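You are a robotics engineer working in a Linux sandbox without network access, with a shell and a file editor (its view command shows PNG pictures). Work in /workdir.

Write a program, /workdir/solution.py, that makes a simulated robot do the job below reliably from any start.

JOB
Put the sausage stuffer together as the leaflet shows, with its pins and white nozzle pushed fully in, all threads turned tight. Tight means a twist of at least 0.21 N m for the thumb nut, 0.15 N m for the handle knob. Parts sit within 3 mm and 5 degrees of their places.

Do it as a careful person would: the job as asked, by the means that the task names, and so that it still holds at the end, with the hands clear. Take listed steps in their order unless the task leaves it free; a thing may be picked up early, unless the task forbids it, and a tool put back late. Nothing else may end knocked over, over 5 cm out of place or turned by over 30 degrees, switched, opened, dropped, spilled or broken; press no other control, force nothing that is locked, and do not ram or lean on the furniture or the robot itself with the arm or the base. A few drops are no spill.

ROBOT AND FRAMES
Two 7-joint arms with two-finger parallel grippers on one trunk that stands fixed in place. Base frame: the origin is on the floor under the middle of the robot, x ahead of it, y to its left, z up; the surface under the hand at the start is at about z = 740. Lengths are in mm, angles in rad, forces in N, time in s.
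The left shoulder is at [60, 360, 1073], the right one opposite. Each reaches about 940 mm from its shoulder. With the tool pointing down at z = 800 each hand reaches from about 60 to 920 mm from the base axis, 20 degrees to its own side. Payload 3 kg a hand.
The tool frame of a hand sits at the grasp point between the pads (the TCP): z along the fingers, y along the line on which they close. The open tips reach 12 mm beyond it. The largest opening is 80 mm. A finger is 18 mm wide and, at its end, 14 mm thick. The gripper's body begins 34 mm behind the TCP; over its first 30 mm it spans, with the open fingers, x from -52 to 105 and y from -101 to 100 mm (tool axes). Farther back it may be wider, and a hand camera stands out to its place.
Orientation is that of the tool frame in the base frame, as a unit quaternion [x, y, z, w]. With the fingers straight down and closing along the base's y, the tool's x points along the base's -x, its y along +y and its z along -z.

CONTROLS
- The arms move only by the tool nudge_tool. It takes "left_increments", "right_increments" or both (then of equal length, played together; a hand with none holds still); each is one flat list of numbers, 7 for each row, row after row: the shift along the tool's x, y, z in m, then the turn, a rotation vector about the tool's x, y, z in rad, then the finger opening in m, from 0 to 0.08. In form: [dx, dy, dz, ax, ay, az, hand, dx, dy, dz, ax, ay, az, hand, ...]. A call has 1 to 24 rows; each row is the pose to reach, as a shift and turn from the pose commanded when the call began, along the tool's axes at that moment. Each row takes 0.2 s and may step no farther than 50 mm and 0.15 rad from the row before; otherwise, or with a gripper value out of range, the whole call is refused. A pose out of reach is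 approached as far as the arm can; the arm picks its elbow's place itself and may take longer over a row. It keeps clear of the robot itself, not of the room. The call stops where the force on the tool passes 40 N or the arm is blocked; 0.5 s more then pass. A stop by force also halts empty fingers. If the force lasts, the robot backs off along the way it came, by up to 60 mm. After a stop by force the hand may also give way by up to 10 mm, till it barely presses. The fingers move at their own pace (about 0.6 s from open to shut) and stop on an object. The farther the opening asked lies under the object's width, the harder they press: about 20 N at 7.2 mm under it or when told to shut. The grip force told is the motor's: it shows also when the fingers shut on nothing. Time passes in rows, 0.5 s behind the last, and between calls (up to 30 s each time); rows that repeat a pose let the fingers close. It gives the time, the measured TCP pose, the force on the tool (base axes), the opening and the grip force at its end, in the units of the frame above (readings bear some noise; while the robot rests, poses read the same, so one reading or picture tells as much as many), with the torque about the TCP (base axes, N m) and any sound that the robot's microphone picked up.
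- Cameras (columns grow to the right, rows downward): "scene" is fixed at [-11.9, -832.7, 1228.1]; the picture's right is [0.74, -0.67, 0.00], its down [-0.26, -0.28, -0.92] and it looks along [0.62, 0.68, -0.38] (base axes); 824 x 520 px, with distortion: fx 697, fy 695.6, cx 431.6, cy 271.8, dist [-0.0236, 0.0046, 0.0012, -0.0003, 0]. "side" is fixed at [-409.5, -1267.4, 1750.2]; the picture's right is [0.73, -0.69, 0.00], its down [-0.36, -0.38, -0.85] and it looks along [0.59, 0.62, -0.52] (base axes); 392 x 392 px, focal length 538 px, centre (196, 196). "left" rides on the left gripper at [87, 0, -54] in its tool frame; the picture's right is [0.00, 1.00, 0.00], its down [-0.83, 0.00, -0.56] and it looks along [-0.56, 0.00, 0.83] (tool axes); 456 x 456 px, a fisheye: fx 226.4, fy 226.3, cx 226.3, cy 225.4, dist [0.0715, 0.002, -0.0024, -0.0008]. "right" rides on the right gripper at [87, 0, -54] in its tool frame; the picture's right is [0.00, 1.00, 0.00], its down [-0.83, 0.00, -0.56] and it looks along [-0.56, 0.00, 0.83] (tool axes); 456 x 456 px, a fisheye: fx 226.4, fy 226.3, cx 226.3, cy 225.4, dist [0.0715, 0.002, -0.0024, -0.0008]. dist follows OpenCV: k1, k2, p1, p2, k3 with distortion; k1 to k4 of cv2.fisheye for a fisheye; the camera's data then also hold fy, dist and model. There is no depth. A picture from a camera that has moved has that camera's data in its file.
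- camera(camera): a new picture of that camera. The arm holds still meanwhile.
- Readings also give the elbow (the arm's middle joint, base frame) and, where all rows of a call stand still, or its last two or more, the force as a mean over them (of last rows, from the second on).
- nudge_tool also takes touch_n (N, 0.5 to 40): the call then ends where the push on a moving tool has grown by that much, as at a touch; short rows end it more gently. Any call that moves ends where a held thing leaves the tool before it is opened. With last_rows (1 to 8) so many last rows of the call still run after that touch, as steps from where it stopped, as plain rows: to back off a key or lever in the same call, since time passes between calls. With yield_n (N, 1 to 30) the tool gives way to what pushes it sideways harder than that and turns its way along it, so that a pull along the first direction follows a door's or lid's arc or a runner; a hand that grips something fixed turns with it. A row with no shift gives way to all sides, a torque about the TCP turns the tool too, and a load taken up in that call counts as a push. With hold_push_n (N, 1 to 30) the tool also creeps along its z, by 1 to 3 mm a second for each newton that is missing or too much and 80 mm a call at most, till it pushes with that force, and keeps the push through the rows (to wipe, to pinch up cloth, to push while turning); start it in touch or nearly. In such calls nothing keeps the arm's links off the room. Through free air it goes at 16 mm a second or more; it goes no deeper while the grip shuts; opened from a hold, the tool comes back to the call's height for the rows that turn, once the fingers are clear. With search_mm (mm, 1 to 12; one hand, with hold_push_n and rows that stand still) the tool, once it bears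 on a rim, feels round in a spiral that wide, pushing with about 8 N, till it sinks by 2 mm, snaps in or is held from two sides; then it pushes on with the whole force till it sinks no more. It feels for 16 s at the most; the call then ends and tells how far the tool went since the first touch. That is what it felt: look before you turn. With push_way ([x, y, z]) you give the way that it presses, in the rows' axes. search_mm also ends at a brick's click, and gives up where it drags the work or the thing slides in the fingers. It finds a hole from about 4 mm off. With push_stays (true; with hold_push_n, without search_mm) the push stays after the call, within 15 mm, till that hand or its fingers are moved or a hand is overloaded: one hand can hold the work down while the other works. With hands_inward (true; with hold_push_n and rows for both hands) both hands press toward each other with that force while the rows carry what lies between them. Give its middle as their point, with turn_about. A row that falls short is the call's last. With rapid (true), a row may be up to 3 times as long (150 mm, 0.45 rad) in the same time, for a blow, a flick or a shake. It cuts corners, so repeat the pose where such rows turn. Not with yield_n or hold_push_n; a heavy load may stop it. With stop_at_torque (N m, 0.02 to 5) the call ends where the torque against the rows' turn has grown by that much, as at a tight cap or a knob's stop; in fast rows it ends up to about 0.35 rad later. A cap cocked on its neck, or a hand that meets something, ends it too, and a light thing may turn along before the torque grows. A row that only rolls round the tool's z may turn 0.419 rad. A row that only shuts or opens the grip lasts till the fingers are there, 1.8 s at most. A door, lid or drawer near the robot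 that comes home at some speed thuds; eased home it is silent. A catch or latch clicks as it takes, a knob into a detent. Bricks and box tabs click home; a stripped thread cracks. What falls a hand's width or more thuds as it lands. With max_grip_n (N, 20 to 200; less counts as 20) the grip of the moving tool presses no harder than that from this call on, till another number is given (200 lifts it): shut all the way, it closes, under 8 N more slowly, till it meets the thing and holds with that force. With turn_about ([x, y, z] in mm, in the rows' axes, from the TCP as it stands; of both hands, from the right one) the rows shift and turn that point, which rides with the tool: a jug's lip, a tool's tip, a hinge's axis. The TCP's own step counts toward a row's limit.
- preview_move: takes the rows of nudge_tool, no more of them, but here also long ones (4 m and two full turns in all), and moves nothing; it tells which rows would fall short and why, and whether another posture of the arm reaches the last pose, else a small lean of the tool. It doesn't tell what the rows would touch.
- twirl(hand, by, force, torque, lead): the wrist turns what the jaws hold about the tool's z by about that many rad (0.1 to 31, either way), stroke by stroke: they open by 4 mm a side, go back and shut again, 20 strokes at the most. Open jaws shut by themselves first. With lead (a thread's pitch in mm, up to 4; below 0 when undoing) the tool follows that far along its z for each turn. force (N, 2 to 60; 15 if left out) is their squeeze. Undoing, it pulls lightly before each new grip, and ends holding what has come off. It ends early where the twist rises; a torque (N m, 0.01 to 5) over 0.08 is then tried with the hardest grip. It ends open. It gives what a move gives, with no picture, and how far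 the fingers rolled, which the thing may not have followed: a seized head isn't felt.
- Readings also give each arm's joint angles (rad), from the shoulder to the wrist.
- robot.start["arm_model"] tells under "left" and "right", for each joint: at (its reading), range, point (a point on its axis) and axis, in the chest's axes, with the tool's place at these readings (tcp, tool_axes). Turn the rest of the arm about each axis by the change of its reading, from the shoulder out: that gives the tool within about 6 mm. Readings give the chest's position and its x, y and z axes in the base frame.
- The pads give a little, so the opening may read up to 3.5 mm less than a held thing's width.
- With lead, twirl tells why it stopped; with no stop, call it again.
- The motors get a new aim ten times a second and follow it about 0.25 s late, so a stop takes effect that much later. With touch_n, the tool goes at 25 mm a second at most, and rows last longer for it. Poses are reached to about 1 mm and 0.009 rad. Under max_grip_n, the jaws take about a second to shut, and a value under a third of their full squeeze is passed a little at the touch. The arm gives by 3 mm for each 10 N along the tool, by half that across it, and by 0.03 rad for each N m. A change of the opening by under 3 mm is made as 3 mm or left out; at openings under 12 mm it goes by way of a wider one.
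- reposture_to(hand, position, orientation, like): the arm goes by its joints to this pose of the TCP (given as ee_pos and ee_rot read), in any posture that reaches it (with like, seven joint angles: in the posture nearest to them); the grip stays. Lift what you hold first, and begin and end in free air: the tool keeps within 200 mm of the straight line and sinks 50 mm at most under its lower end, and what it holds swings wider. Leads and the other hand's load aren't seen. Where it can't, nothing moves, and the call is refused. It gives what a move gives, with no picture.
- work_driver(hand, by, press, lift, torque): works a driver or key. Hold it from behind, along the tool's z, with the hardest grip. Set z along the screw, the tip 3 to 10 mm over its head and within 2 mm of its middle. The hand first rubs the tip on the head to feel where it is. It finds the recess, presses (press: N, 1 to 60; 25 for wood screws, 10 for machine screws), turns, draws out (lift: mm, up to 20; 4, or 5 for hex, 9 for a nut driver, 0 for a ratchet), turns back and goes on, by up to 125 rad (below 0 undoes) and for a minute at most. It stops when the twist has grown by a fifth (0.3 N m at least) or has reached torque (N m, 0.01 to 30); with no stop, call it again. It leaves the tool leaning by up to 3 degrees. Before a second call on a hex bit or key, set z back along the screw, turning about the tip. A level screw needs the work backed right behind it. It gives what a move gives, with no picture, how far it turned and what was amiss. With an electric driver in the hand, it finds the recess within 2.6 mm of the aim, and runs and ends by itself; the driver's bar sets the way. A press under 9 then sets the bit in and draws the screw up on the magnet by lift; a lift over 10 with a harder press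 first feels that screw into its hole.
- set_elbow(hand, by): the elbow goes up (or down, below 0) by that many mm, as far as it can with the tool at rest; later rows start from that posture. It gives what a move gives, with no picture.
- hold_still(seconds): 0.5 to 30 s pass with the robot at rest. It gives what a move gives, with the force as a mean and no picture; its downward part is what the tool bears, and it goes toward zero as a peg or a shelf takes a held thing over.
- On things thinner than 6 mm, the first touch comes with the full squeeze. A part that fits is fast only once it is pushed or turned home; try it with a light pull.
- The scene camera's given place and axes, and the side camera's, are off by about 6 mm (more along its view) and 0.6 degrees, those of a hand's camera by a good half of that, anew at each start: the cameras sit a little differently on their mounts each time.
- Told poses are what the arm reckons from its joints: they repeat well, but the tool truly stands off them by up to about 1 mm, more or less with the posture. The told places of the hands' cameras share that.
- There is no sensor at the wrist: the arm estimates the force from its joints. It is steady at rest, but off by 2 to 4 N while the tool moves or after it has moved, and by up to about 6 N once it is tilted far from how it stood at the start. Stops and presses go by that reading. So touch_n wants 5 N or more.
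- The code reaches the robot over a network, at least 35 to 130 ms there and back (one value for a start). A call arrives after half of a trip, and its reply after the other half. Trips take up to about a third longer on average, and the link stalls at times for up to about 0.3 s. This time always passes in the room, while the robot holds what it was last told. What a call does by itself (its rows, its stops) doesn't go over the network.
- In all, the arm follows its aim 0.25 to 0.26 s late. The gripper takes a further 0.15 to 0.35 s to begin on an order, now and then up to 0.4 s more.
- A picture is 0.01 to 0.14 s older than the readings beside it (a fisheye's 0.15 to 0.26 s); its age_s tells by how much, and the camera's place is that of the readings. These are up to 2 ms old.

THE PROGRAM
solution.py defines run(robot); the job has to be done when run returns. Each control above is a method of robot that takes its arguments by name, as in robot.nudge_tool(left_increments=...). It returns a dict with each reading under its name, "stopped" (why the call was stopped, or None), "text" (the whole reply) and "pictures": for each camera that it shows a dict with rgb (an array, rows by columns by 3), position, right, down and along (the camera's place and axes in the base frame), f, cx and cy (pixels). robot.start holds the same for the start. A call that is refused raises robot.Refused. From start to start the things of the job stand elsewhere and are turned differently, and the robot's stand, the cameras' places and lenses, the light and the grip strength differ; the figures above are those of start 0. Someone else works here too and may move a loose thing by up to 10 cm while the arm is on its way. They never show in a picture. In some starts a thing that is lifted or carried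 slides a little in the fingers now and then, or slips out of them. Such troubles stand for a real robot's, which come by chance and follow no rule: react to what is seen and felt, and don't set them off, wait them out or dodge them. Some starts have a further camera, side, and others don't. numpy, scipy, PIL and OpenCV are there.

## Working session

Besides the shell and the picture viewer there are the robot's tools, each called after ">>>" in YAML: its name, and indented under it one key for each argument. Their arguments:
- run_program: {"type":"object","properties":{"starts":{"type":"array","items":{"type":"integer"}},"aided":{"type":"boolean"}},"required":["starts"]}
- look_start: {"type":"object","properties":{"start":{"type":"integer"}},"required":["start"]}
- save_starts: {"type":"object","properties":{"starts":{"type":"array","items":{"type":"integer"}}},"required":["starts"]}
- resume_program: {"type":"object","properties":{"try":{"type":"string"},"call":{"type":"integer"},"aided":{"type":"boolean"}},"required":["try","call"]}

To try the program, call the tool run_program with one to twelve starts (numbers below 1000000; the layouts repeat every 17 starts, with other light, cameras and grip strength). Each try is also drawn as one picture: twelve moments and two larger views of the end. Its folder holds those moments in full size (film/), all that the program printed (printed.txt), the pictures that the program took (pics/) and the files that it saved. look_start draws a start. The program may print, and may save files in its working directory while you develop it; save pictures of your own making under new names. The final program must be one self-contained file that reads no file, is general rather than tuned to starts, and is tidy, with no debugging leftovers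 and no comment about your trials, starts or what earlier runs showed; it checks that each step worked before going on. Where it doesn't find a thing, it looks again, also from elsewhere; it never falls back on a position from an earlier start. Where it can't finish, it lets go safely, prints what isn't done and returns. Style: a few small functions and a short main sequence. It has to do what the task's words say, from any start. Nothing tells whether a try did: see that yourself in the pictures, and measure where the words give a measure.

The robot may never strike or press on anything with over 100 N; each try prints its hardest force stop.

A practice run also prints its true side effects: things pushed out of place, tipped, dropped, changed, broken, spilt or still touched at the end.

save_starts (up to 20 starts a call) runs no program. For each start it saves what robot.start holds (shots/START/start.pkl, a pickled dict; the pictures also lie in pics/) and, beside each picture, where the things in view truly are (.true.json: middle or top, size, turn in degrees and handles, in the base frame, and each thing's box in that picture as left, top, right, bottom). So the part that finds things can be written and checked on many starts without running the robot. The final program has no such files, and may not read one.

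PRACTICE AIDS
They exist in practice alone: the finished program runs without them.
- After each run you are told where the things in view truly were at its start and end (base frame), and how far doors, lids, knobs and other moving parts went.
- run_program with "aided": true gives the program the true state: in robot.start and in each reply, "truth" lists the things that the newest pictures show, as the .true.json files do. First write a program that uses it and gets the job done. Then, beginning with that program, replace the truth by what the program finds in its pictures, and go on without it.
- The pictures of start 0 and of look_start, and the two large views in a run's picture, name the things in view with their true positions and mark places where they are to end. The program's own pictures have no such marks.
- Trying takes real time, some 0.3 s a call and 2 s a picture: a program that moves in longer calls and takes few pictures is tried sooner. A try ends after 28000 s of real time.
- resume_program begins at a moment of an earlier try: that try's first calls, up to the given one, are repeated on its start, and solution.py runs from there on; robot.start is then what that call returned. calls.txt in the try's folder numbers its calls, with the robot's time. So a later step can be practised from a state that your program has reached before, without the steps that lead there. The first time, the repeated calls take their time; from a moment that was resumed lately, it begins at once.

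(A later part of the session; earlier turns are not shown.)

```bash
cd /workdir; ls; wc -l src/*
```

```text
D4.pkl
D5.pkl
Dh.pkl
base4.pkl
base5.pkl
build.py
d1.py
d2.py
d3.py
dev.py
devtail.py
dims.py
exp.py
feas.py
geo0.py
layouts.py
lg.sh
lib0.py
pics
pr.sh
runs
sfm.py
shots
sim.py
solution.py
src
start0
t1.py
t2.py
t3.py
t4.py
t5.py
t6.py
t7.py
t8.py
t9.py
tools.py
v
vis.py
  282 src/a_shapes.py
  129 src/b_arm.py
  277 src/c_vision.py
   93 src/d_bench.py
   70 src/e_grips.py
  246 src/f_plan.py
  129 src/g_survey.py
  222 src/h_work.py
   41 src/i_main.py
 1489 total
```

```bash
cd /workdir; cat src/a_shapes* src/b_arm*
```

```text
"""Puts the sausage stuffer together in the order of its leaflet. Lengths in mm, angles in degrees."""
import collections
import copy
import functools
import itertools

import cv2
import numpy as np
from scipy.spatial.transform import Rotation

TABLE = 740.0
UP = np.array([0.0, 0.0, 1.0])


class Trouble(Exception):
    """A step did not work."""


# ---------------------------------------------------------------- frames and shapes

def pose(at=(0, 0, 0), yaw=0.0, pitch=0.0, roll=0.0):
    T = np.eye(4)
    T[:3, :3] = Rotation.from_euler("ZYX", [yaw, pitch, roll], degrees=True).as_matrix()
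    T[:3, 3] = at
    return T


def twist(v):
    """The pose of a shift and a rotation vector in rad."""
    T = np.eye(4)
    T[:3, :3] = cv2.Rodrigues(np.array(v[3:], float))[0]
    T[:3, 3] = v[:3]
    return T


def untwist(T):
    return np.r_[T[:3, 3], Rotation.from_matrix(T[:3, :3]).as_rotvec()]


def shifted(T, by):
    return twist([*by, 0, 0, 0]) @ T


def apply(T, points):
    return np.asarray(points, float) @ T[:3, :3].T + T[:3, 3]


def unit(v):
    return v / (np.linalg.norm(v, axis=-1, keepdims=True) + 1e-12)


def across(v, axis):
    """The direction of the part of v that is square to a unit axis."""
    return unit(v - (v @ axis) * axis)


def heading(v):
    return np.degrees(np.arctan2(v[1], v[0]))


def wrap(angle):
    return (angle + 180) % 360 - 180


inv, norm = np.linalg.inv, np.linalg.norm


class Box:
    """A block, its edges rounded by the bevel. One without thickness is just an outline; one that is not seen
    is only an obstacle."""

    def __init__(self, x, y, z, frame=np.eye(4), seen=True, paint=None, bevel=0.0):
        low, high = np.array([x, y, z], float).T
        self.frame, self.half = frame @ pose((low + high) / 2), np.abs(high - low) / 2
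        self.seen, self.paint, self.bevel = seen, paint, bevel

    @functools.cache
    def frame_lines(self, step):
        """Points along the twelve edges, with the way along the edge and the way out of it."""
        rows = []
        for axis, s, t in itertools.product(np.flatnonzero(self.half), (-1, 1), (-1, 1)):
            n, along, out = int(2 * self.half[axis] / step + 1.4), np.eye(3)[axis], np.roll([0, s, t], axis)
            rows += [((out + k * along) * (self.half - self.bevel), along, out) for k in (2 * np.arange(n) + 1) / n - 1]
        return np.array(rows).swapaxes(0, 1)

    def edges(self, eye, step):
        points, along, out = self.frame_lines(step)
        grazing = out if eye is None or not self.bevel else unit(np.cross(along, points - eye))
        is_rim = np.abs((np.sign(grazing) * out).sum(1)) == 2
        keep = is_rim | (self.bevel < 2.5)
        return (points + self.bevel * out * np.where(is_rim[:, None], np.abs(grazing), 0.7))[keep], along[keep]

    def span(self, eye, rays):
        """Where rays from the eye go in and come out."""
        core = self.half - 0.2 - 0.31 * self.bevel
        a, b = (-core - eye) / rays, (core - eye) / rays
        return np.minimum(a, b).max(1), np.maximum(a, b).min(1)

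    def excess(self, points):
        return np.abs(points) - self.half


class Round:
    """A cylinder or a cone along z. One without height is just a circle."""

    def __init__(self, radius, z, at=(0, 0), frame=np.eye(4), seen=True, paint=None):
        self.radii = np.broadcast_to(np.array(radius, float), 2)
        self.frame, self.seen, self.paint = frame @ pose((*at, (z[0] + z[1]) / 2)), seen, paint
        self.half = np.array([self.radii.max(), self.radii.max(), (z[1] - z[0]) / 2])

    def edges(self, eye, step):
        h, n = self.half[2], max(int(2 * np.pi * self.half[0] / step + 0.4), 12)
        c, s = np.cos(np.arange(n) * 2 * np.pi / n), np.sin(np.arange(n) * 2 * np.pi / n)
        ends = list(zip(self.radii, (-h, h)))[:2 if h else 1]
        points = [np.stack([r * c, r * s, np.full(n, z)], 1) for r, z in ends]
        tangents = [np.stack([-s, c, 0 * c], 1)] * len(ends)
        eye = np.array([0, 1e4, 0]) if eye is None else eye
        for side in (-1, 1) if h else ():
            radius = self.radii.mean() + np.diff(self.radii)[0] * eye[2] / (2 * h)
            a = np.arctan2(eye[1], eye[0]) + side * np.arccos(np.clip(radius / (np.hypot(*eye[:2]) + 1e-6), -1, 1))
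            low, high = (np.array([r * np.cos(a), r * np.sin(a), z]) for r, z in ends)
            n = int(2 * h / step + 1.4)
            points.append(low + np.outer((np.arange(n) + 0.5) / n, high - low))
            tangents.append(np.tile(unit(high - low), (n, 1)))
        return np.vstack(points), np.vstack(tangents)

    def span(self, eye, rays):
        h, r, flat = self.half[2] - 0.2, self.radii.min() - 0.2, (rays[:, :2] ** 2).sum(1)
        a, b, middle = (-h - eye[2]) / rays[:, 2], (h - eye[2]) / rays[:, 2], -rays[:, :2] @ eye[:2] / flat
        square = middle ** 2 - (eye[:2] @ eye[:2] - r * r) / flat
        root = np.sign(square) * np.sqrt(np.abs(square))
        return np.maximum(np.minimum(a, b), middle - root), np.minimum(np.maximum(a, b), middle + root)

    def excess(self, points):
        radius = np.interp(points[:, 2], [-self.half[2], self.half[2]], self.radii)
        return np.stack([np.hypot(points[:, 0], points[:, 1]) - radius, np.abs(points[:, 2]) - self.half[2]], 1)


class Model:
    """Shapes that are joined rigidly."""

    def __init__(self, *shapes):
        self.shapes, self.paints = shapes, [s.paint for s in shapes if s.paint]
        self.solids = [(inv(s.frame), s) for s in shapes if s.half.min() > 0]
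        self.cloud = np.vstack([apply(s.frame, s.edges(None, 7)[0]) for _, s in self.solids])
        self.middle, self.half = (self.cloud.min(0) + self.cloud.max(0)) / 2, np.ptp(self.cloud, axis=0) / 2
        self.radius = norm(self.cloud - self.middle, axis=1).max()

    def outline(self, eye, step):
        edges = [(s.frame, *s.edges((eye - s.frame[:3, 3]) @ s.frame[:3, :3], step)) for s in self.shapes if s.seen]
        return np.vstack([apply(T, p) for T, p, _ in edges]), np.vstack([t @ T[:3, :3].T for T, _, t in edges])

    def hides(self, eye, points):
        hidden = np.zeros(len(points), bool)
        for T, shape in self.solids:
            near, far = shape.span(apply(T, eye), (points - eye) @ T[:3, :3].T + 1e-9)
            hidden |= (near < far) & (near < 1) & (far > 0)
        return hidden

    def distance(self, points):
        excesses = [shape.excess(apply(T, points)) for T, shape in self.solids]
        return np.min([norm(np.maximum(e, 0), axis=1) + np.minimum(e.max(1), 0) for e in excesses], 0)

    @functools.cache
    def painting(self, paint):
        """Points inside a paint, and points round it that are clear of the model."""
        painted = Model(*(s for s in self.shapes if s.paint == paint))
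        points = painted.middle + (painted.half + 14) * np.random.default_rng(0).uniform(-1, 1, (30000, 3))
        depth = painted.distance(points)
        return points[depth < -0.5][:50], points[(depth < 14) & (self.distance(points) > 4)][:2000]

    def probes(self, T):
        """The main paint with those points at pose T, less the ones that lie over or under the model."""
        inside, around = self.painting(self.paints[0])
        return self.paints[0], apply(T, inside), apply(T, around[~self.hides(1e5 * T[2, :3], around - 300 * T[2, :3])][:100])

    def gap(self, other, T, most):
        """How near another model, at pose T in this one's frame, comes; up to most."""
        if norm(apply(T, other.middle) - self.middle) < self.radius + other.radius + most:
            for model, points in ((self, apply(T, other.cloud)), (other, apply(inv(T), self.cloud))):
                points = points[(np.abs(points - model.middle) < model.half + most).all(1)]
                most = min(most, model.distance(points).min()) if len(points) else most
        return most


LYING = pose(roll=90)
LEANING = pose((0, -96, 0), roll=-28)


def base_shapes():
    yield from (Box((-125, 125), (-78, 70), (0, 16), paint="red", bevel=3), Round(48.9, (16, 24.2)), Round(45.85, (24.2, 24.2)),
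                Round(3.2, (16, 45), (67.4, 50)))
    for side in (-1, 1):
        x = 88 * side
        yield from (Box((x - 16.8, x + 16.8), (-12.8, 12.8), (16, 56)), Box((x - 10.55, x + 10.55), (-7.55, 7.55), (56, 56)),
                    Box((15.4 * side, 21.2 * side), (-67, -55), (16, 44)))
        yield from (Round(3.5, (y, y), (x, 40.5), LYING) for y in (-12.8, 12.8))


def nozzle_model(tip, paint):
    return Model(*(Round(r, z, paint=paint) for r, z in ((9.8, (0, 25)), (15.3, (25, 31)), ((11.2, tip), (31, 115)))))


MODELS = {
    "base": Model(*base_shapes()),
    "holder": Model(Box((-80, 80), (-62.5, 12.5), (0, 6), seen=False), Box((-80, 80), (12.5, 62.5), (0, 30), paint="wood"),
                    *(Box((x, x + 8), (-53, -12), (6, 26), seen=False) for x in (-50, 27))),
    "leaflet": Model(Box((-210, 210), (0, 2), (3, 300), LEANING), Box((-210, 210), (0, 2), (3, 150), LEANING, False, "paper"),
                     Box((-130, 130), (-60, 97), (0, 3), seen=False), Box((-130, 130), (0, 45), (0, 170), seen=False)),
    "yellow nozzle": nozzle_model(5.3, "yellow"),
    "white nozzle": nozzle_model(8.5, "white"),
    "column": Model(Box((-10, 10), (-7, 7), (0, 150), paint="steel"), Round(3.7, (150, 176))),
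    "pin": Model(Box((-9, 9), (-8, 8), (4, 30), paint="blue", bevel=2), Round(2.9, (-29.2, 4), paint="steel")),
    "barrel": Model(Round(43, (0, 115)), Round(38, (100, 115), seen=False, paint="black"), Round(40.1, (115, 115)),
                    Round(14.5, (41, 72), (0, 24.5), LYING, paint="steel"), Round(10.8, (72, 72), (0, 24.5), LYING)),
    "plunger": Model(Round(38.8, (0, 20), paint="white"), Round(7, (20, 190)), Round(3.8, (190, 219))),
    "cover": Model(Round(39, (0, 8), seen=False), Round(46, (8, 12), paint="green"), Round(15, (12, 28)), Round(7.7, (28, 28))),
    "bar": Model(Box((-106, 106), (-16, 16), (0, 12), paint="red"), Round(8.1, (12, 12)),
                 *(Round(4.8, (12, 12), (x, 0)) for x in (-88, 88))),
    "handle": Model(Box((-50, 50), (-13, 13), (0, 16), paint="brown", bevel=0.8), Round(5, (16, 16))),
    "nut": Model(Round(9, (0, 8), seen=False), Round(15.7, (8, 21.5), paint="black")),
    "knob": Model(Round(9, (0, 8), seen=False), Round(13.8, (8, 23.3), paint="orange")),
}
# After what turn about its own axis a thing is the same again; those that are not named are round.
PERIODS = {"base": 360, "holder": 360, "leaflet": 360, "barrel": 360, "column": 180, "pin": 180, "bar": 180, "handle": 180}
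LOOKALIKES = {"barrel": [pose(yaw=yaw) for yaw in range(0, 360, 5)], "pin": [pose(), pose((0, 0, 34), pitch=180)]}
ON_THE_TABLE = ["base", "leaflet", "holder", "cover", "plunger", "barrel", "bar", "pin", "pin", "knob", "handle", "nut", "nut"]
HOLDER_LOAD = [("column", pose((-50, 37.5, 6))), ("column", pose((5, 37.5, 6))), ("yellow nozzle", pose((58, 37.5, 30))),
               ("white nozzle", pose((-59, -32.5, 29.5), 90) @ LYING)]
# The ways in which a part can lie, the usual one first: how far its axis is tipped, and its turn about that axis.
RESTS = {
    "yellow nozzle": [(0, 0), (96.8, 0)], "white nozzle": [(94.6, 0), (0, 0)], "column": [(0, 0), (90, 0), (90, 90)],
    "pin": [(90, 0), (180, 0)], "barrel": [(0, 0), (180, 0), (90, 65), (90, -65)], "plunger": [(0, 0), (100, 0)],
    "cover": [(0, 0), (180, 0), (153, 0)], "bar": [(0, 0), (90, 0)], "handle": [(0, 0), (90, 0)],
    "nut": [(0, 0), (90, 0), (180, 0)], "knob": [(0, 0), (90, 0), (180, 0)],
}


def rests(kind):
    """These ways as poses on the table, with the thing's middle over the origin."""
    model, turns = MODELS[kind], [pose(roll=tip) @ pose(yaw=spin) for tip, spin in RESTS.get(kind, [(0, 0)])]
    return [shifted(T, [0, -apply(T, model.middle * UP)[1], TABLE - apply(T, model.cloud)[:, 2].min()]) for T in turns]


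def turnings(kind, rest, step):
    """A rest in all its different turns on the table."""
    period = PERIODS.get(kind, 1) if abs(rest[2, 2]) > 0.99 else 360
    return [pose(yaw=yaw) @ rest for yaw in range(0, period, step)]


def gripper_shapes(opening):
    yield from (Box((-22, 22), (-101, 101), (-62, -34)), Box((-31, 31), (-103, 103), (-104, -62)))
    for side in (-1, 1):
        y = side * opening / 2
        yield from (Box((-9, 9), (y, y + 14 * side), (-8, 12)), Box((-11, 11), (y + 4 * side, y + 27 * side), (-34, -8)))


@functools.cache
def hand_model(opening):
    """The gripper with its back block, the wrist, the camera and the camera's stalk."""
    return Model(*gripper_shapes(opening), Box((-52, -22), (-17, 17), (-83, -45)), Round(50, (-260, -104)),
                 Box((-35, 35), (-95, 95), (-145, -104)), Box((-13, 13), (-13, 13), (-26, -2), pose((87, 0, -54), pitch=-34)),
                 Box((0, 66), (-6, 6), (-6, 6), pose((26, 0, -96), pitch=-25)))


class Thing:
    """A part or an obstacle. Its place is given in the frame of what it sits on, or of the room. The ideal is the
    place on the base that it is meant to take; gripped is its place in the fingers when it was taken, or last slid."""

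    def __init__(self, kind, place, on=None):
        self.kind, self.model, self.place, self.on = kind, MODELS.get(kind), place, on
        self.ideal = self.gripped = None

    @property
    def pose(self):
        return self.place if self.on is None else self.on.pose @ self.place

    def put(self, T, on=None):
        self.place, self.on = T if on is None else inv(on.pose) @ T, on

    def rides(self, other):
        return self is other or self.on is other or (isinstance(self.on, Thing) and self.on.rides(other))


# ---------------------------------------------------------------- arms

DOWN = pose(pitch=180)


def tool_pose(at, yaw=0.0, tilt=0.0):
    """The fingers point down and by the tilt towards the yaw; the camera rides behind them."""
    return pose(at, yaw, -tilt) @ DOWN


def upright(T):
    """The same pose without its tilt."""
    lean = unit(np.cross(-UP, T[:3, 2])) * np.arccos(np.clip(-T[2, 2], -1, 1))
    return tool_pose(T[:3, 3], heading(-(twist([0, 0, 0, *-lean]) @ T)[:3, 0]))


class Arm:
    def __init__(self, robot, side):
        self.robot, self.side, self.sign = robot, side, 1 if side == "left" else -1
        self.shoulder = np.add(robot.start["chest position"], robot.start["arm_model"][side]["point"][0])
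        self.home, self.mount, self.opening = tool_pose((560, 570 * self.sign, 1100)), np.zeros(6), 80.0
        self.read(robot.start)

    def read(self, reply):
        self.reply = reply
        self.pose = twist([*reply[self.side + "_ee_pos"], *Rotation.from_quat(reply[self.side + "_ee_rot"]).as_rotvec()])
        self.force = np.array(reply[self.side + "_force"])
        self.width = reply[self.side + "_gripper_width"]
        return reply

    def nudge(self, poses, openings=None, **options):
        """One call through these poses. Returns why it stopped, if it did."""
        rows = []
        for T, opening in zip(poses, openings or [self.opening] * len(poses)):
            step = untwist(inv(self.pose) @ T)
            rows += [*step[:3] / 1000, *step[3:], opening / 1000]
            self.opening = opening
        return self.read(self.robot.nudge_tool(**{self.side + "_increments": [float(v) for v in rows]}, **options))["stopped"]

    def joints(self, T):
        """About where the wrist and the elbow are at this pose, and how far the hand is rolled from mid-range."""
        flange = T[:3, 3] - 207 * T[:3, 2]
        out = across(flange - self.shoulder, T[:3, 2])
        wrist = flange - 88 * out
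        line = wrist - self.shoulder
        along = (327 ** 2 - 393 ** 2 + line @ line) / (2 * norm(line))
        above = across(-T[:3, 2], unit(line)) * np.sqrt(max(327 ** 2 - along ** 2, 0))
        roll = wrap(heading([-out @ T[:3, 0], -out @ T[:3, 1]]) + 45 * self.sign)
        return wrist, self.shoulder + along * unit(line) + above, roll

    def forearm(self, T):
        wrist, elbow, _ = self.joints(T)
        return wrist + np.outer(np.linspace(0, 1, 9), elbow - wrist)

    def strain(self, T):
        """0 at ease; from 1 on the pose is out of reach."""
        wrist, _, roll = self.joints(T)
        stretch = norm(wrist - self.shoulder)
        return max((stretch - 600) / 108, (400 - stretch) / 110, (abs(roll) - 110) / 40, (-self.sign * T[1, 3] - 200) / 100, 0)

    def effort(self, T):
        strain = self.strain(T)
        return 6 * strain ** 2 + (self.joints(T)[2] / 300) ** 2 if strain < 1 else np.inf

    def within_reach(self, T):
        """The pose, drawn towards the shoulder if it is too far off."""
        while norm(self.joints(T)[0] - self.shoulder) > 705 and norm(T[:2, 3] - self.shoulder[:2]) > 300:
            T = shifted(T, 10 * unit((self.shoulder - T[:3, 3]) * [1, 1, 0]))
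        return T

    def line(self, start, end, step=40.0):
        """Poses from start to end, the hand rolling the way that its joint allows."""
        ends = []
        for T in (start, end):
            lean, yaw = untwist(T @ inv(upright(T)))[3:], heading(-upright(T)[:3, 0])
            middle = heading(T[:3, 3] - self.shoulder) - 45 * self.sign + self.joints(T)[2]
            ends.append(np.r_[T[:3, 3], lean, np.radians(middle + wrap(yaw - middle))])
        change = ends[1] - ends[0]
        n = int(np.ceil(max(norm(change[:3]) / step, norm(change[3:]) / 0.125) - 1e-6))
        return [twist(v[:6]) @ twist([0, 0, 0, 0, 0, v[6]]) @ DOWN for v in ends[0] + np.outer(np.arange(1, n + 1) / max(n, 1), change)]

    def follow(self, *waypoints, step=40.0, **options):
        poses = [T for a, b in zip((self.pose, *waypoints), waypoints) for T in self.line(a, b, step)]
        while poses:
            if norm(untwist(inv(self.pose) @ poses[0])[3:]) > 0.148 or norm(poses[0][:3, 3] - self.pose[:3, 3]) > 49:
                poses[:1] = self.line(self.pose, poses[0], step)
            stopped = self.nudge(poses[:20], **options)
            if stopped:
                return stopped
            poses = poses[20:]

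    def move(self, *waypoints, step=25.0):
        """A move on which nothing should be met."""
        stopped = self.follow(*waypoints, step=step)
        if stopped:
            raise Trouble("the %s arm stopped: %s" % (self.side, stopped))

    def feel(self, goal, way, force=7):
        """Goes slowly till the goal or a touch. Returns how far the goal still is, against the way."""
        stopped = self.follow(goal, step=10, touch_n=force)
        if stopped and "left the tool" in stopped:
            raise Trouble("the %s arm stopped: %s" % (self.side, stopped))
        return (self.pose - goal)[:3, 3] @ way

    def settle(self, T, within=0.3):
        """Takes out what is left of the error after a move through free air."""
        for _ in range(3):
            error = untwist(inv(self.pose) @ T)
            if norm(error[:3]) < within and norm(error[3:]) < within / 80:
                break
            self.move(T)

    def wound_up(self):
        """Whether the upper arm has drifted round, so that the elbow no longer keeps on top."""
        return abs(self.reply[self.side + "_joint angles"][2]) > 0.7

    def unwind(self):
        self.read(self.robot.reposture_to(hand=self.side, position=self.pose[:3, 3].tolist(), like=[0, 0, 0, 2.1, 0, 1, 0],
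                                          orientation=Rotation.from_matrix(self.pose[:3, :3]).as_quat().tolist()))

    def jaws(self, opening):
        self.nudge([self.pose] * 3, [opening] * 3)

    def torque(self):
        """The twist about the tool's z at rest, as a mean of several readings."""
        readings = [self.read(self.robot.hold_still(seconds=0.5))[self.side + "_moment"] for _ in range(6)]
        return np.mean(readings, 0) @ self.pose[:3, 2]
```

```bash
cd /workdir; cat src/c_vision* src/d_bench*
```

```text
# ---------------------------------------------------------------- pictures

# Mean and spread of log red / green, log green / blue and log brightness, against the grey gripper and the picture's median.
PAINTS = {
    "red": ((0.95, 0.10, -0.7), (0.35, 0.13, 0.6)), "green": ((-0.6, 0.35, -0.6), (0.25, 0.15, 0.6)),
    "blue": ((-0.5, -0.48, -0.45), (0.25, 0.2, 0.6)), "orange": ((0.55, 0.75, -0.3), (0.15, 0.3, 0.6)),
    "yellow": ((0.21, 1.15, -0.3), (0.12, 0.35, 0.6)), "brown": ((0.28, 0.23, -0.48), (0.06, 0.1, 0.3)),
    "white": ((0, 0.02, 0.35), (0.06, 0.08, 0.35)), "black": ((0, 0, -1.3), (0.09, 0.11, 0.6)),
    "paper": ((0.03, 0.04, 0.1), (0.08, 0.08, 0.5)), "steel": ((0, 0, -0.2), (0.07, 0.09, 0.9)),
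    "wood": ((0.21, 0.35, -0.2), (0.04, 0.06, 0.3)),
}


class View:
    """A picture of a hand's camera, taken at rest."""

    def __init__(self, arm, picture):
        self.arm, self.tool, self.opening, self.lens = arm, arm.pose, arm.width, picture
        self.hand = Model(*gripper_shapes(arm.width))
        self.rgb = picture["rgb"].astype(np.float32)
        axes = np.array([picture[k] for k in ("right", "down", "along")]).T
        self.told = twist([*picture["position"], *Rotation.from_matrix(axes).as_rotvec()])

    @property
    def frame(self):
        return self.told @ twist(self.arm.mount)

    def tint(self):
        tint = np.log(cv2.GaussianBlur(self.rgb, (0, 0), 0.7) + 6) @ np.float32([[1, 0, 1 / 3], [-1, 1, 1 / 3], [0, -1, 1 / 3]])
        return tint - [*np.median(tint[425:450, 150:300, :2], (0, 1)), np.median(tint[30:350, 60:400, 2])]

    def unexplained(self, things):
        """1 for the pixels that show neither the hand nor one of these things."""
        size = self.rgb.shape[0]
        mask = cv2.circle(np.zeros((size, size), np.float32), (size // 2, size // 2), int(0.56 * size), 1, -1)
        for T, model in [(self.tool, self.hand), *((t.pose, t.model) for t in things)]:
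            for _, shape in model.solids:
                corners = self.project(apply(T @ shape.frame, shape.edges(None, 15)[0]))
                cv2.fillConvexPoly(mask, cv2.convexHull(corners.clip(-size, 2 * size).astype(np.int32)), 0)
        return cv2.erode(mask, np.ones((3, 3)))

    def project(self, points):
        frame = self.frame
        q = (points - frame[:3, 3]) @ frame[:3, :3]
        r = np.hypot(q[..., 0], q[..., 1]) + 1e-9
        angle = np.arctan2(r, q[..., 2])
        bent = angle * np.polyval([*self.lens["dist"][::-1], 1], angle ** 2) / r
        return q[..., :2] * bent[..., None] * [self.lens["f"], self.lens["fy"]] + [self.lens["cx"], self.lens["cy"]]

    def sees(self, points, things):
        eye, size = self.frame[:3, 3], self.rgb.shape[0]
        px = self.project(points) - size / 2
        free = (np.abs(px).max(1) < 0.48 * size) & (np.hypot(*px.T) < 0.55 * size)
        rays = unit(points - eye)
        for T, model in [(self.tool, self.hand), *((t.pose, t.model) for t in things)]:
            middle = apply(T, model.middle) - eye
            near = free & (middle @ middle - (rays @ middle) ** 2 < (model.radius + 5) ** 2)
            if near.any():
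                free[near] = ~model.hides(apply(inv(T), eye), apply(inv(T), points[near]))
        return free

    def edges(self, points, tangents, reach):
        """The strongest edge within reach pixels of each point: its place, its normal and its contrast."""
        px = self.project(points)
        along = unit(self.project(points + 0.1 * tangents) - px)
        normal = along[:, ::-1] * [1, -1]
        s = np.arange(-np.ceil(reach) - 1, np.ceil(reach) + 1.1, 0.5)
        line = px[:, None] + s[:, None] * normal[:, None]
        profile = sum(sample(self.rgb, line + k * along[:, None], cv2.INTER_CUBIC) for k in (-1, 0, 1)) / 3
        contrast = norm(profile[:, 3:-1] - profile[:, 1:-3], axis=2)
        light = np.maximum(profile, 0) ** 2.2
        slope = norm(light[:, 2:] - light[:, :-2], axis=2)
        a, b, c = slope[:, :-2], slope[:, 1:-1], slope[:, 2:]
        contrast *= (b >= a) & (b >= c)
        best = np.argmax(contrast * np.exp(-(s[2:-2] / reach) ** 2), 1)
        a, b, c, contrast = (v[np.arange(len(px)), best] for v in (a, b, c, contrast))
        offset = s[2:-2][best] + 0.25 * np.clip((c - a) / np.maximum(2 * b - a - c, 1e-6), -1, 1)
        return px + offset[:, None] * normal, normal, contrast

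    def pad_edges(self):
        """The borders of the black finger pads: points and tangents."""
        lines = [((8.4, 9.6, -4), (0, 0, 11.5)), ((-6.5, 9.1, -6.3), (13, 0, 0)), ((8.4, 3, 9.2), (0, 4, 0)), ((-9, 2, -6.3), (0, 4, 0))]
        marks = np.array([[np.add(start, (0, self.opening / 2, 0)) + k * np.array(along), along]
                          for start, along in lines for k in np.linspace(0, 1, 8)])
        marks = np.vstack([marks, marks * [1, -1, 1]])
        return apply(self.tool, marks[:, 0]), unit(marks[:, 1]) @ self.tool[:3, :3].T

    def hits(self, points, tangents, within):
        """For each point, from 0 to 1, whether an edge runs right under it."""
        found, _, contrast = self.edges(points, tangents, 2.8 * within)
        return np.clip(contrast / 10, 0, 1) * np.exp(-(norm(found - self.project(points), axis=1) / within) ** 2)


def likeness(tint, paint):
    """How near a tint comes to the paint, from 0 to 1."""
    mean, spread = np.float32(PAINTS[paint])
    return np.exp(-0.5 * (((tint - mean) / spread) ** 2).sum(-1))


def sample(image, pixels, how=cv2.INTER_LINEAR):
    return cv2.remap(image, pixels.astype(np.float32), None, how)


FLAT = (6, 6, 0, 0, 0, 4)


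def visible_outline(view, thing, things):
    """The edge points of a thing that the view shows, in the thing's frame, about two pixels apart."""
    T = thing.pose
    eye = apply(inv(T), view.frame[:3, 3])
    points, tangents = thing.model.outline(eye, max(round(norm(eye - thing.model.middle) / 55) / 2, 1))
    placed = apply(T, points)
    keep = view.sees(placed, things) & (placed[:, 2] > TABLE + 2.5)
    return points[keep], tangents[keep] @ T[:3, :3].T


def jogged(T, v):
    """A pose shifted, and turned on the spot, along the room's axes."""
    return pose(T[:3, 3]) @ twist(v) @ shifted(T, -T[:3, 3])


def fit(views, loose, things, reaches=(4, 3, 2, 1.5, 1.2), mounts=()):
    """Moves things, and camera mounts, till the model's edges lie on the pictures' edges.

    loose gives for each thing how far it may be off: three shifts and three turns, along the tool's axes if it
    is held, along its own if it sits on something, else along the room's."""
    starts = [(thing, thing.place) for thing in loose]
    spread = np.concatenate([np.r_[s[:3], np.radians(s[3:])] for s in loose.values()] + [[3, 3, 3, 0.006, 0.006, 0.006]] * len(mounts))
    x = np.concatenate([np.zeros(6 * len(loose))] + [arm.mount for arm in mounts])
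    free = np.flatnonzero(spread)

    def adopt(values):
        values = values.reshape(-1, 6)
        for (thing, start), v in zip(starts, values):
            thing.place = twist(v) @ start if isinstance(thing.on, Arm) else start @ twist(v) if thing.on else jogged(start, v)
        for arm, v in zip(mounts, values[len(starts):]):
            arm.mount = v.copy()

    def misses(values):
        adopt(values)
        return np.concatenate([((view.project(apply(thing.pose, points)) - found) * normal).sum(1)
                               for view, thing, points, found, normal, _ in marks])

    for reach in reaches:
        marks = [(view, Thing(None, pose()), view.pad_edges()[0], *view.edges(*view.pad_edges(), reach))
                 for view in views if view.arm in mounts]
        for view, thing in itertools.product(views, things):
            if any(thing.rides(other) for other in loose):
                points, tangents = visible_outline(view, thing, things)
                if len(points):
                    marks.append((view, thing, points, *view.edges(apply(thing.pose, points), tangents, reach)))
        if not marks:
            return
        strength = np.clip(np.concatenate([m[-1] for m in marks]) / 12, 0, 1) ** 2
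        miss = misses(x)
        J = np.stack([(misses(x + 1e-4 * spread * (np.arange(len(x)) == i)) - miss) / 1e-4 for i in free], 1)
        step = np.zeros(len(free))
        for _ in range(8):
            weight = strength / (1 + ((miss + J @ step) / (0.35 * reach)) ** 2) ** 2
            step = -np.linalg.solve(J.T @ (J * weight[:, None]) + np.eye(len(free)), J.T @ (weight * miss) + x[free] / spread[free])
        x[free] += step * spread[free]
        adopt(x)


def agreement(views, thing, things, within=0.9):
    """The share of the thing's outline that has an edge right under it, and how many points that rests on."""
    hit, length, count = 0, 1e-9, 0
    for view in views:
        points, tangents = visible_outline(view, thing, things)
        if len(points):
            points = apply(thing.pose, points)
            lengths = norm(view.project(points + tangents) - view.project(points), axis=1)
            lengths *= norm(apply(thing.pose, thing.model.middle) - view.frame[:3, 3])
            hit, length, count = hit + view.hits(points, tangents, within) @ lengths, length + lengths.sum(), count + len(points)
    return hit / length, count


# ---------------------------------------------------------------- finding things

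CELL, LEVEL = 4.0, 8.0
TABLE_AREA = np.array([[280, -720], [1120, 480]])


def finer(grid):
    return cv2.resize(grid, None, fx=3, fy=3)


class Colours:
    """How well the paints suit the space over an area of the table, level by level, in all views together."""

    def __init__(self, views, known, area):
        self.coarse = np.stack(np.meshgrid(*(np.arange(*ends, 3 * CELL) for ends in area.T), indexing="ij"), -1)
        self.views, self.masks, self.grid = views, [view.unexplained(known) for view in views], finer(self.coarse)
        self.layer, self.images = functools.cache(self.layer), functools.cache(self.images)

    def images(self, paint):
        return [np.dstack([likeness(view.tint, paint) * mask, mask]) for view, mask in zip(self.views, self.masks)]

    def layer(self, paint, level):
        points = np.dstack([self.coarse, np.full(self.coarse.shape[:2], TABLE + (level + 0.5) * LEVEL)])
        total = sum(sample(image, finer(view.project(points))) for view, image in zip(self.views, self.images(paint)))
        return np.pad(total[..., 0] / np.maximum(total[..., 1], 1), 80)

    def mean(self, paint, points):
        """The mean over these points, for every shift of them over the area."""
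        cells, (n, m) = np.c_[np.round(points[:, :2] / CELL) + 80, (points[:, 2] - TABLE) // LEVEL].astype(int), self.grid.shape[:2]
        cells = cells[cells[:, 2] >= 0]
        return sum(self.layer(paint, level)[i:i + n, j:j + m] for i, j, level in cells) / len(cells)

    def peaks(self, probes, T):
        """The best places for these probes, turned as in T, with their scores."""
        score = np.mean([self.mean(paint, apply(T, inside)) - self.mean(paint, apply(T, around)) for paint, inside, around in probes], 0)
        cells = np.argwhere((score == cv2.dilate(score, np.ones((9, 9)))) & (score > 0.5 * score.max()))
        return [(score[i, j], shifted(T, [*self.grid[i, j], 0])) for i, j in cells]


def guesses(group, colours, rest):
    """Poses at which the colours suit a thing in this rest, with its riders."""
    probes = [t.model.probes(rest @ inv(group[0].pose) @ t.pose) for t in group]
    turns = turnings(group[0].kind, rest, int(np.clip(700 / group[0].model.radius, 3, 10)))
    return [(score, T @ rest) for turned in turns for score, T in colours.peaks(probes, turned @ inv(rest))]


def colouring(views, thing, things, layer=0):
    """How well a paint of the thing shows where it is thought to be, and the share of it that the best view has in sight."""
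    paint = thing.model.paints[layer]
    inside = apply(thing.pose, thing.model.painting(paint)[0])
    others = [t for t in things if t is not thing and t is not thing.on]
    seen = [likeness(sample(view.tint, view.project(inside)[None]), paint)[0, view.sees(inside, others)] for view in views]
    return np.concatenate([*seen, [0]]).mean(), max(map(len, seen)) / len(inside)


def evidence(views, group, things, within=1.0):
    """How strongly the pictures' edges speak for these things being where they are thought to be."""
    share, count = np.array([agreement(views, t, things, within) for t in group]).T
    return (share - 0.2) @ count / (count.sum() + 200) ** 0.5


def try_places(thing, places, views, things, within=1.0):
    """Leaves the thing at the one of these places that suits the pictures best."""
    def rating(place):
        thing.place = place
        return evidence(views, [thing], things, within) * (0.5 + colouring(views, thing, things, -1)[0])

    thing.place = max(places, key=rating)


def find(thing, views, things, ways, area=TABLE_AREA):
    """Searches the area for a thing that rests in one of these ways, and leaves it at the best place."""
    group = [thing] + [t for t in things if t is not thing and t.rides(thing) and t.kind != "column"]
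    others = [t for t in things if not t.rides(thing)]
    colours = Colours(views, others, area)
    reaches = np.geomspace(max(6, thing.model.radius / 25), 1.5, 5)

    def rated(guess, reaches=()):
        thing.put(guess[1])
        nearest = sorted(views, key=lambda view: norm(view.frame[:2, 3] - guess[1][:2, 3]))[:4]
        fit(nearest, {thing: FLAT}, things, reaches)
        return guess[0], thing.pose, guess[0] * evidence(nearest, group, things, 1 if len(reaches) else 2)

    best = sorted((guess for rest in ways for guess in guesses(group, colours, rest)), key=lambda guess: -guess[0])
    best = [guess for guess in best[:200] if all(t.model.gap(thing.model, inv(t.pose) @ guess[1], 0) > -4 for t in others)]
    best = sorted((rated(guess) for guess in best[:50 * len(ways)] if guess[0] > 0.7 * best[0][0]), key=lambda guess: -guess[2])
    thing.put(max((rated(guess, reaches) for guess in best[:8]), key=lambda guess: guess[2], default=(0, thing.pose))[1])
    fit(views, {thing: FLAT}, things, (2, 1.5))


def find_pads(views):
    """Sets the mount of these views' camera roughly, by where the finger pads appear."""
    def hits(shift):
        views[0].arm.mount = np.r_[shift, 0.0, 0.0, 0.0]
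        return sum(view.hits(*view.pad_edges(), 2).sum() for view in views[:3])

    hits(max(itertools.product(np.arange(-9, 10, 1.5), np.arange(-9, 10, 1.5), range(-12, 13, 4)), key=hits))


# ---------------------------------------------------------------- getting about

class Bench:
    """The arms, and what is known of the things on the table."""

    def __init__(self, robot):
        self.robot, self.arms = robot, [Arm(robot, side) for side in ("right", "left")]
        self.things = [Thing(kind, pose()) for kind in ON_THE_TABLE]
        self.things += [Thing(kind, place, *self.all("holder")) for kind, place in HOLDER_LOAD]
        self.edge = self.handled = None

    def all(self, kind):
        return [t for t in self.things if t.kind == kind]

    @property
    def base(self):
        return self.things[0]

    def with_things(self, things):
        bench = copy.copy(self)
        bench.things = things
        return bench

    def seated(self, seat):
        return next((t for t in self.all(seat.kind) if t.on is self.base and norm(t.place[:3, 3] - seat.place[:3, 3]) < 15), None)

    def loose(self):
        return [t for t in self.things if t.kind in GRIPS and not t.rides(self.base)]

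    def load(self, arm):
        return [t for t in self.things if t.rides(arm)]

    def room(self, arm, T, opening, ignore=(), most=30.0):
        """How far the arm at pose T, with its load, stays from the table and the things on it."""
        load = self.load(arm)
        bodies = [(hand_model(round(arm.width if load else opening)), T)] + [(t.model, T @ inv(arm.pose) @ t.pose) for t in load if t not in ignore]
        forearm, base = arm.forearm(T), self.base
        most = min(most, forearm[:, 2].min() - 90 - TABLE, *(3 * (apply(P, model.cloud)[:, 2].min() - TABLE) for model, P in bodies))
        for thing in self.things:
            if most > 0 and thing not in load and thing not in ignore:
                back, doubt = inv(thing.pose), 0 if thing.rides(base) or thing.kind == "holder" else 5
                if norm(apply(back, forearm) - thing.model.middle, axis=1).min() < thing.model.radius + 110:
                    most = min(most, thing.model.distance(apply(back, forearm)).min() - 75)
                for model, P in bodies:
                    most = thing.model.gap(model, back @ P, most + doubt) - doubt
        return most

    def route(self, arm, goal):
        """Waypoints to the goal: straight if that is free, else over the things."""
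        ends = (arm.pose, goal)
        rooms = [self.room(arm, T, arm.opening) - 2 for T in ends]
        is_far = norm(goal[:2, 3] - arm.pose[:2, 3]) > 100 and not self.load(arm)
        for height in range(int(TABLE + 300 if is_far else min(T[2, 3] for T in ends)), 1300, 40):
            way = [shifted(T, UP * max(height - T[2, 3], 0)) for T in ends]
            span = way[1][:3, 3] - way[0][:3, 3]
            if norm(span) > 250:
                way[1:1] = upright(shifted(way[0], 0.2 * span)), upright(shifted(way[1], -0.2 * span))
            way = [*(arm.within_reach(T) for T in way), goal]
            poses = [T for a, b in zip((arm.pose, *way), way) for T in arm.line(a, b, 25)]
            if all(arm.strain(T) < 1.05 and self.room(arm, T, arm.opening) >= min(
                    22, *(room + 0.15 * norm(T[:2, 3] - end[:2, 3]) for room, end in zip(rooms, ends))) for T in poses):
                return way
        raise Trouble("no free way for the %s arm" % arm.side)

    def travel(self, arm, goal):
        arm.move(*self.route(arm, goal), step=25 if self.load(arm) else 40)

    def park(self, arm):
        if norm(arm.pose[:3, 3] - arm.home[:3, 3]) > 20:
            self.travel(arm, arm.home)
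        if arm.wound_up():
            arm.unwind()

    def turn_to(self, arm, opening):
        """Gives this arm the table to itself."""
        for other in self.arms:
            if other is not arm or arm.wound_up():
                self.park(other)
        arm.opening = opening

    def look(self, arm):
        arm.read(self.robot.hold_still(seconds=0.6))
        return View(arm, self.robot.camera(camera=arm.side)["pictures"][arm.side])

    def look_from(self, arm, T):
        self.travel(arm, T)
        return self.look(arm)

    def look_from_above(self, arm, T, height):
        poses = [arm.within_reach(shifted(P, UP * h)) for P in (upright(T), T) for h in range(height, 400, 30)]
        return self.look_from(arm, next((P for P in poses if arm.strain(P) < 1 and self.room(arm, P, arm.opening) > 25), poses[-1]))
```

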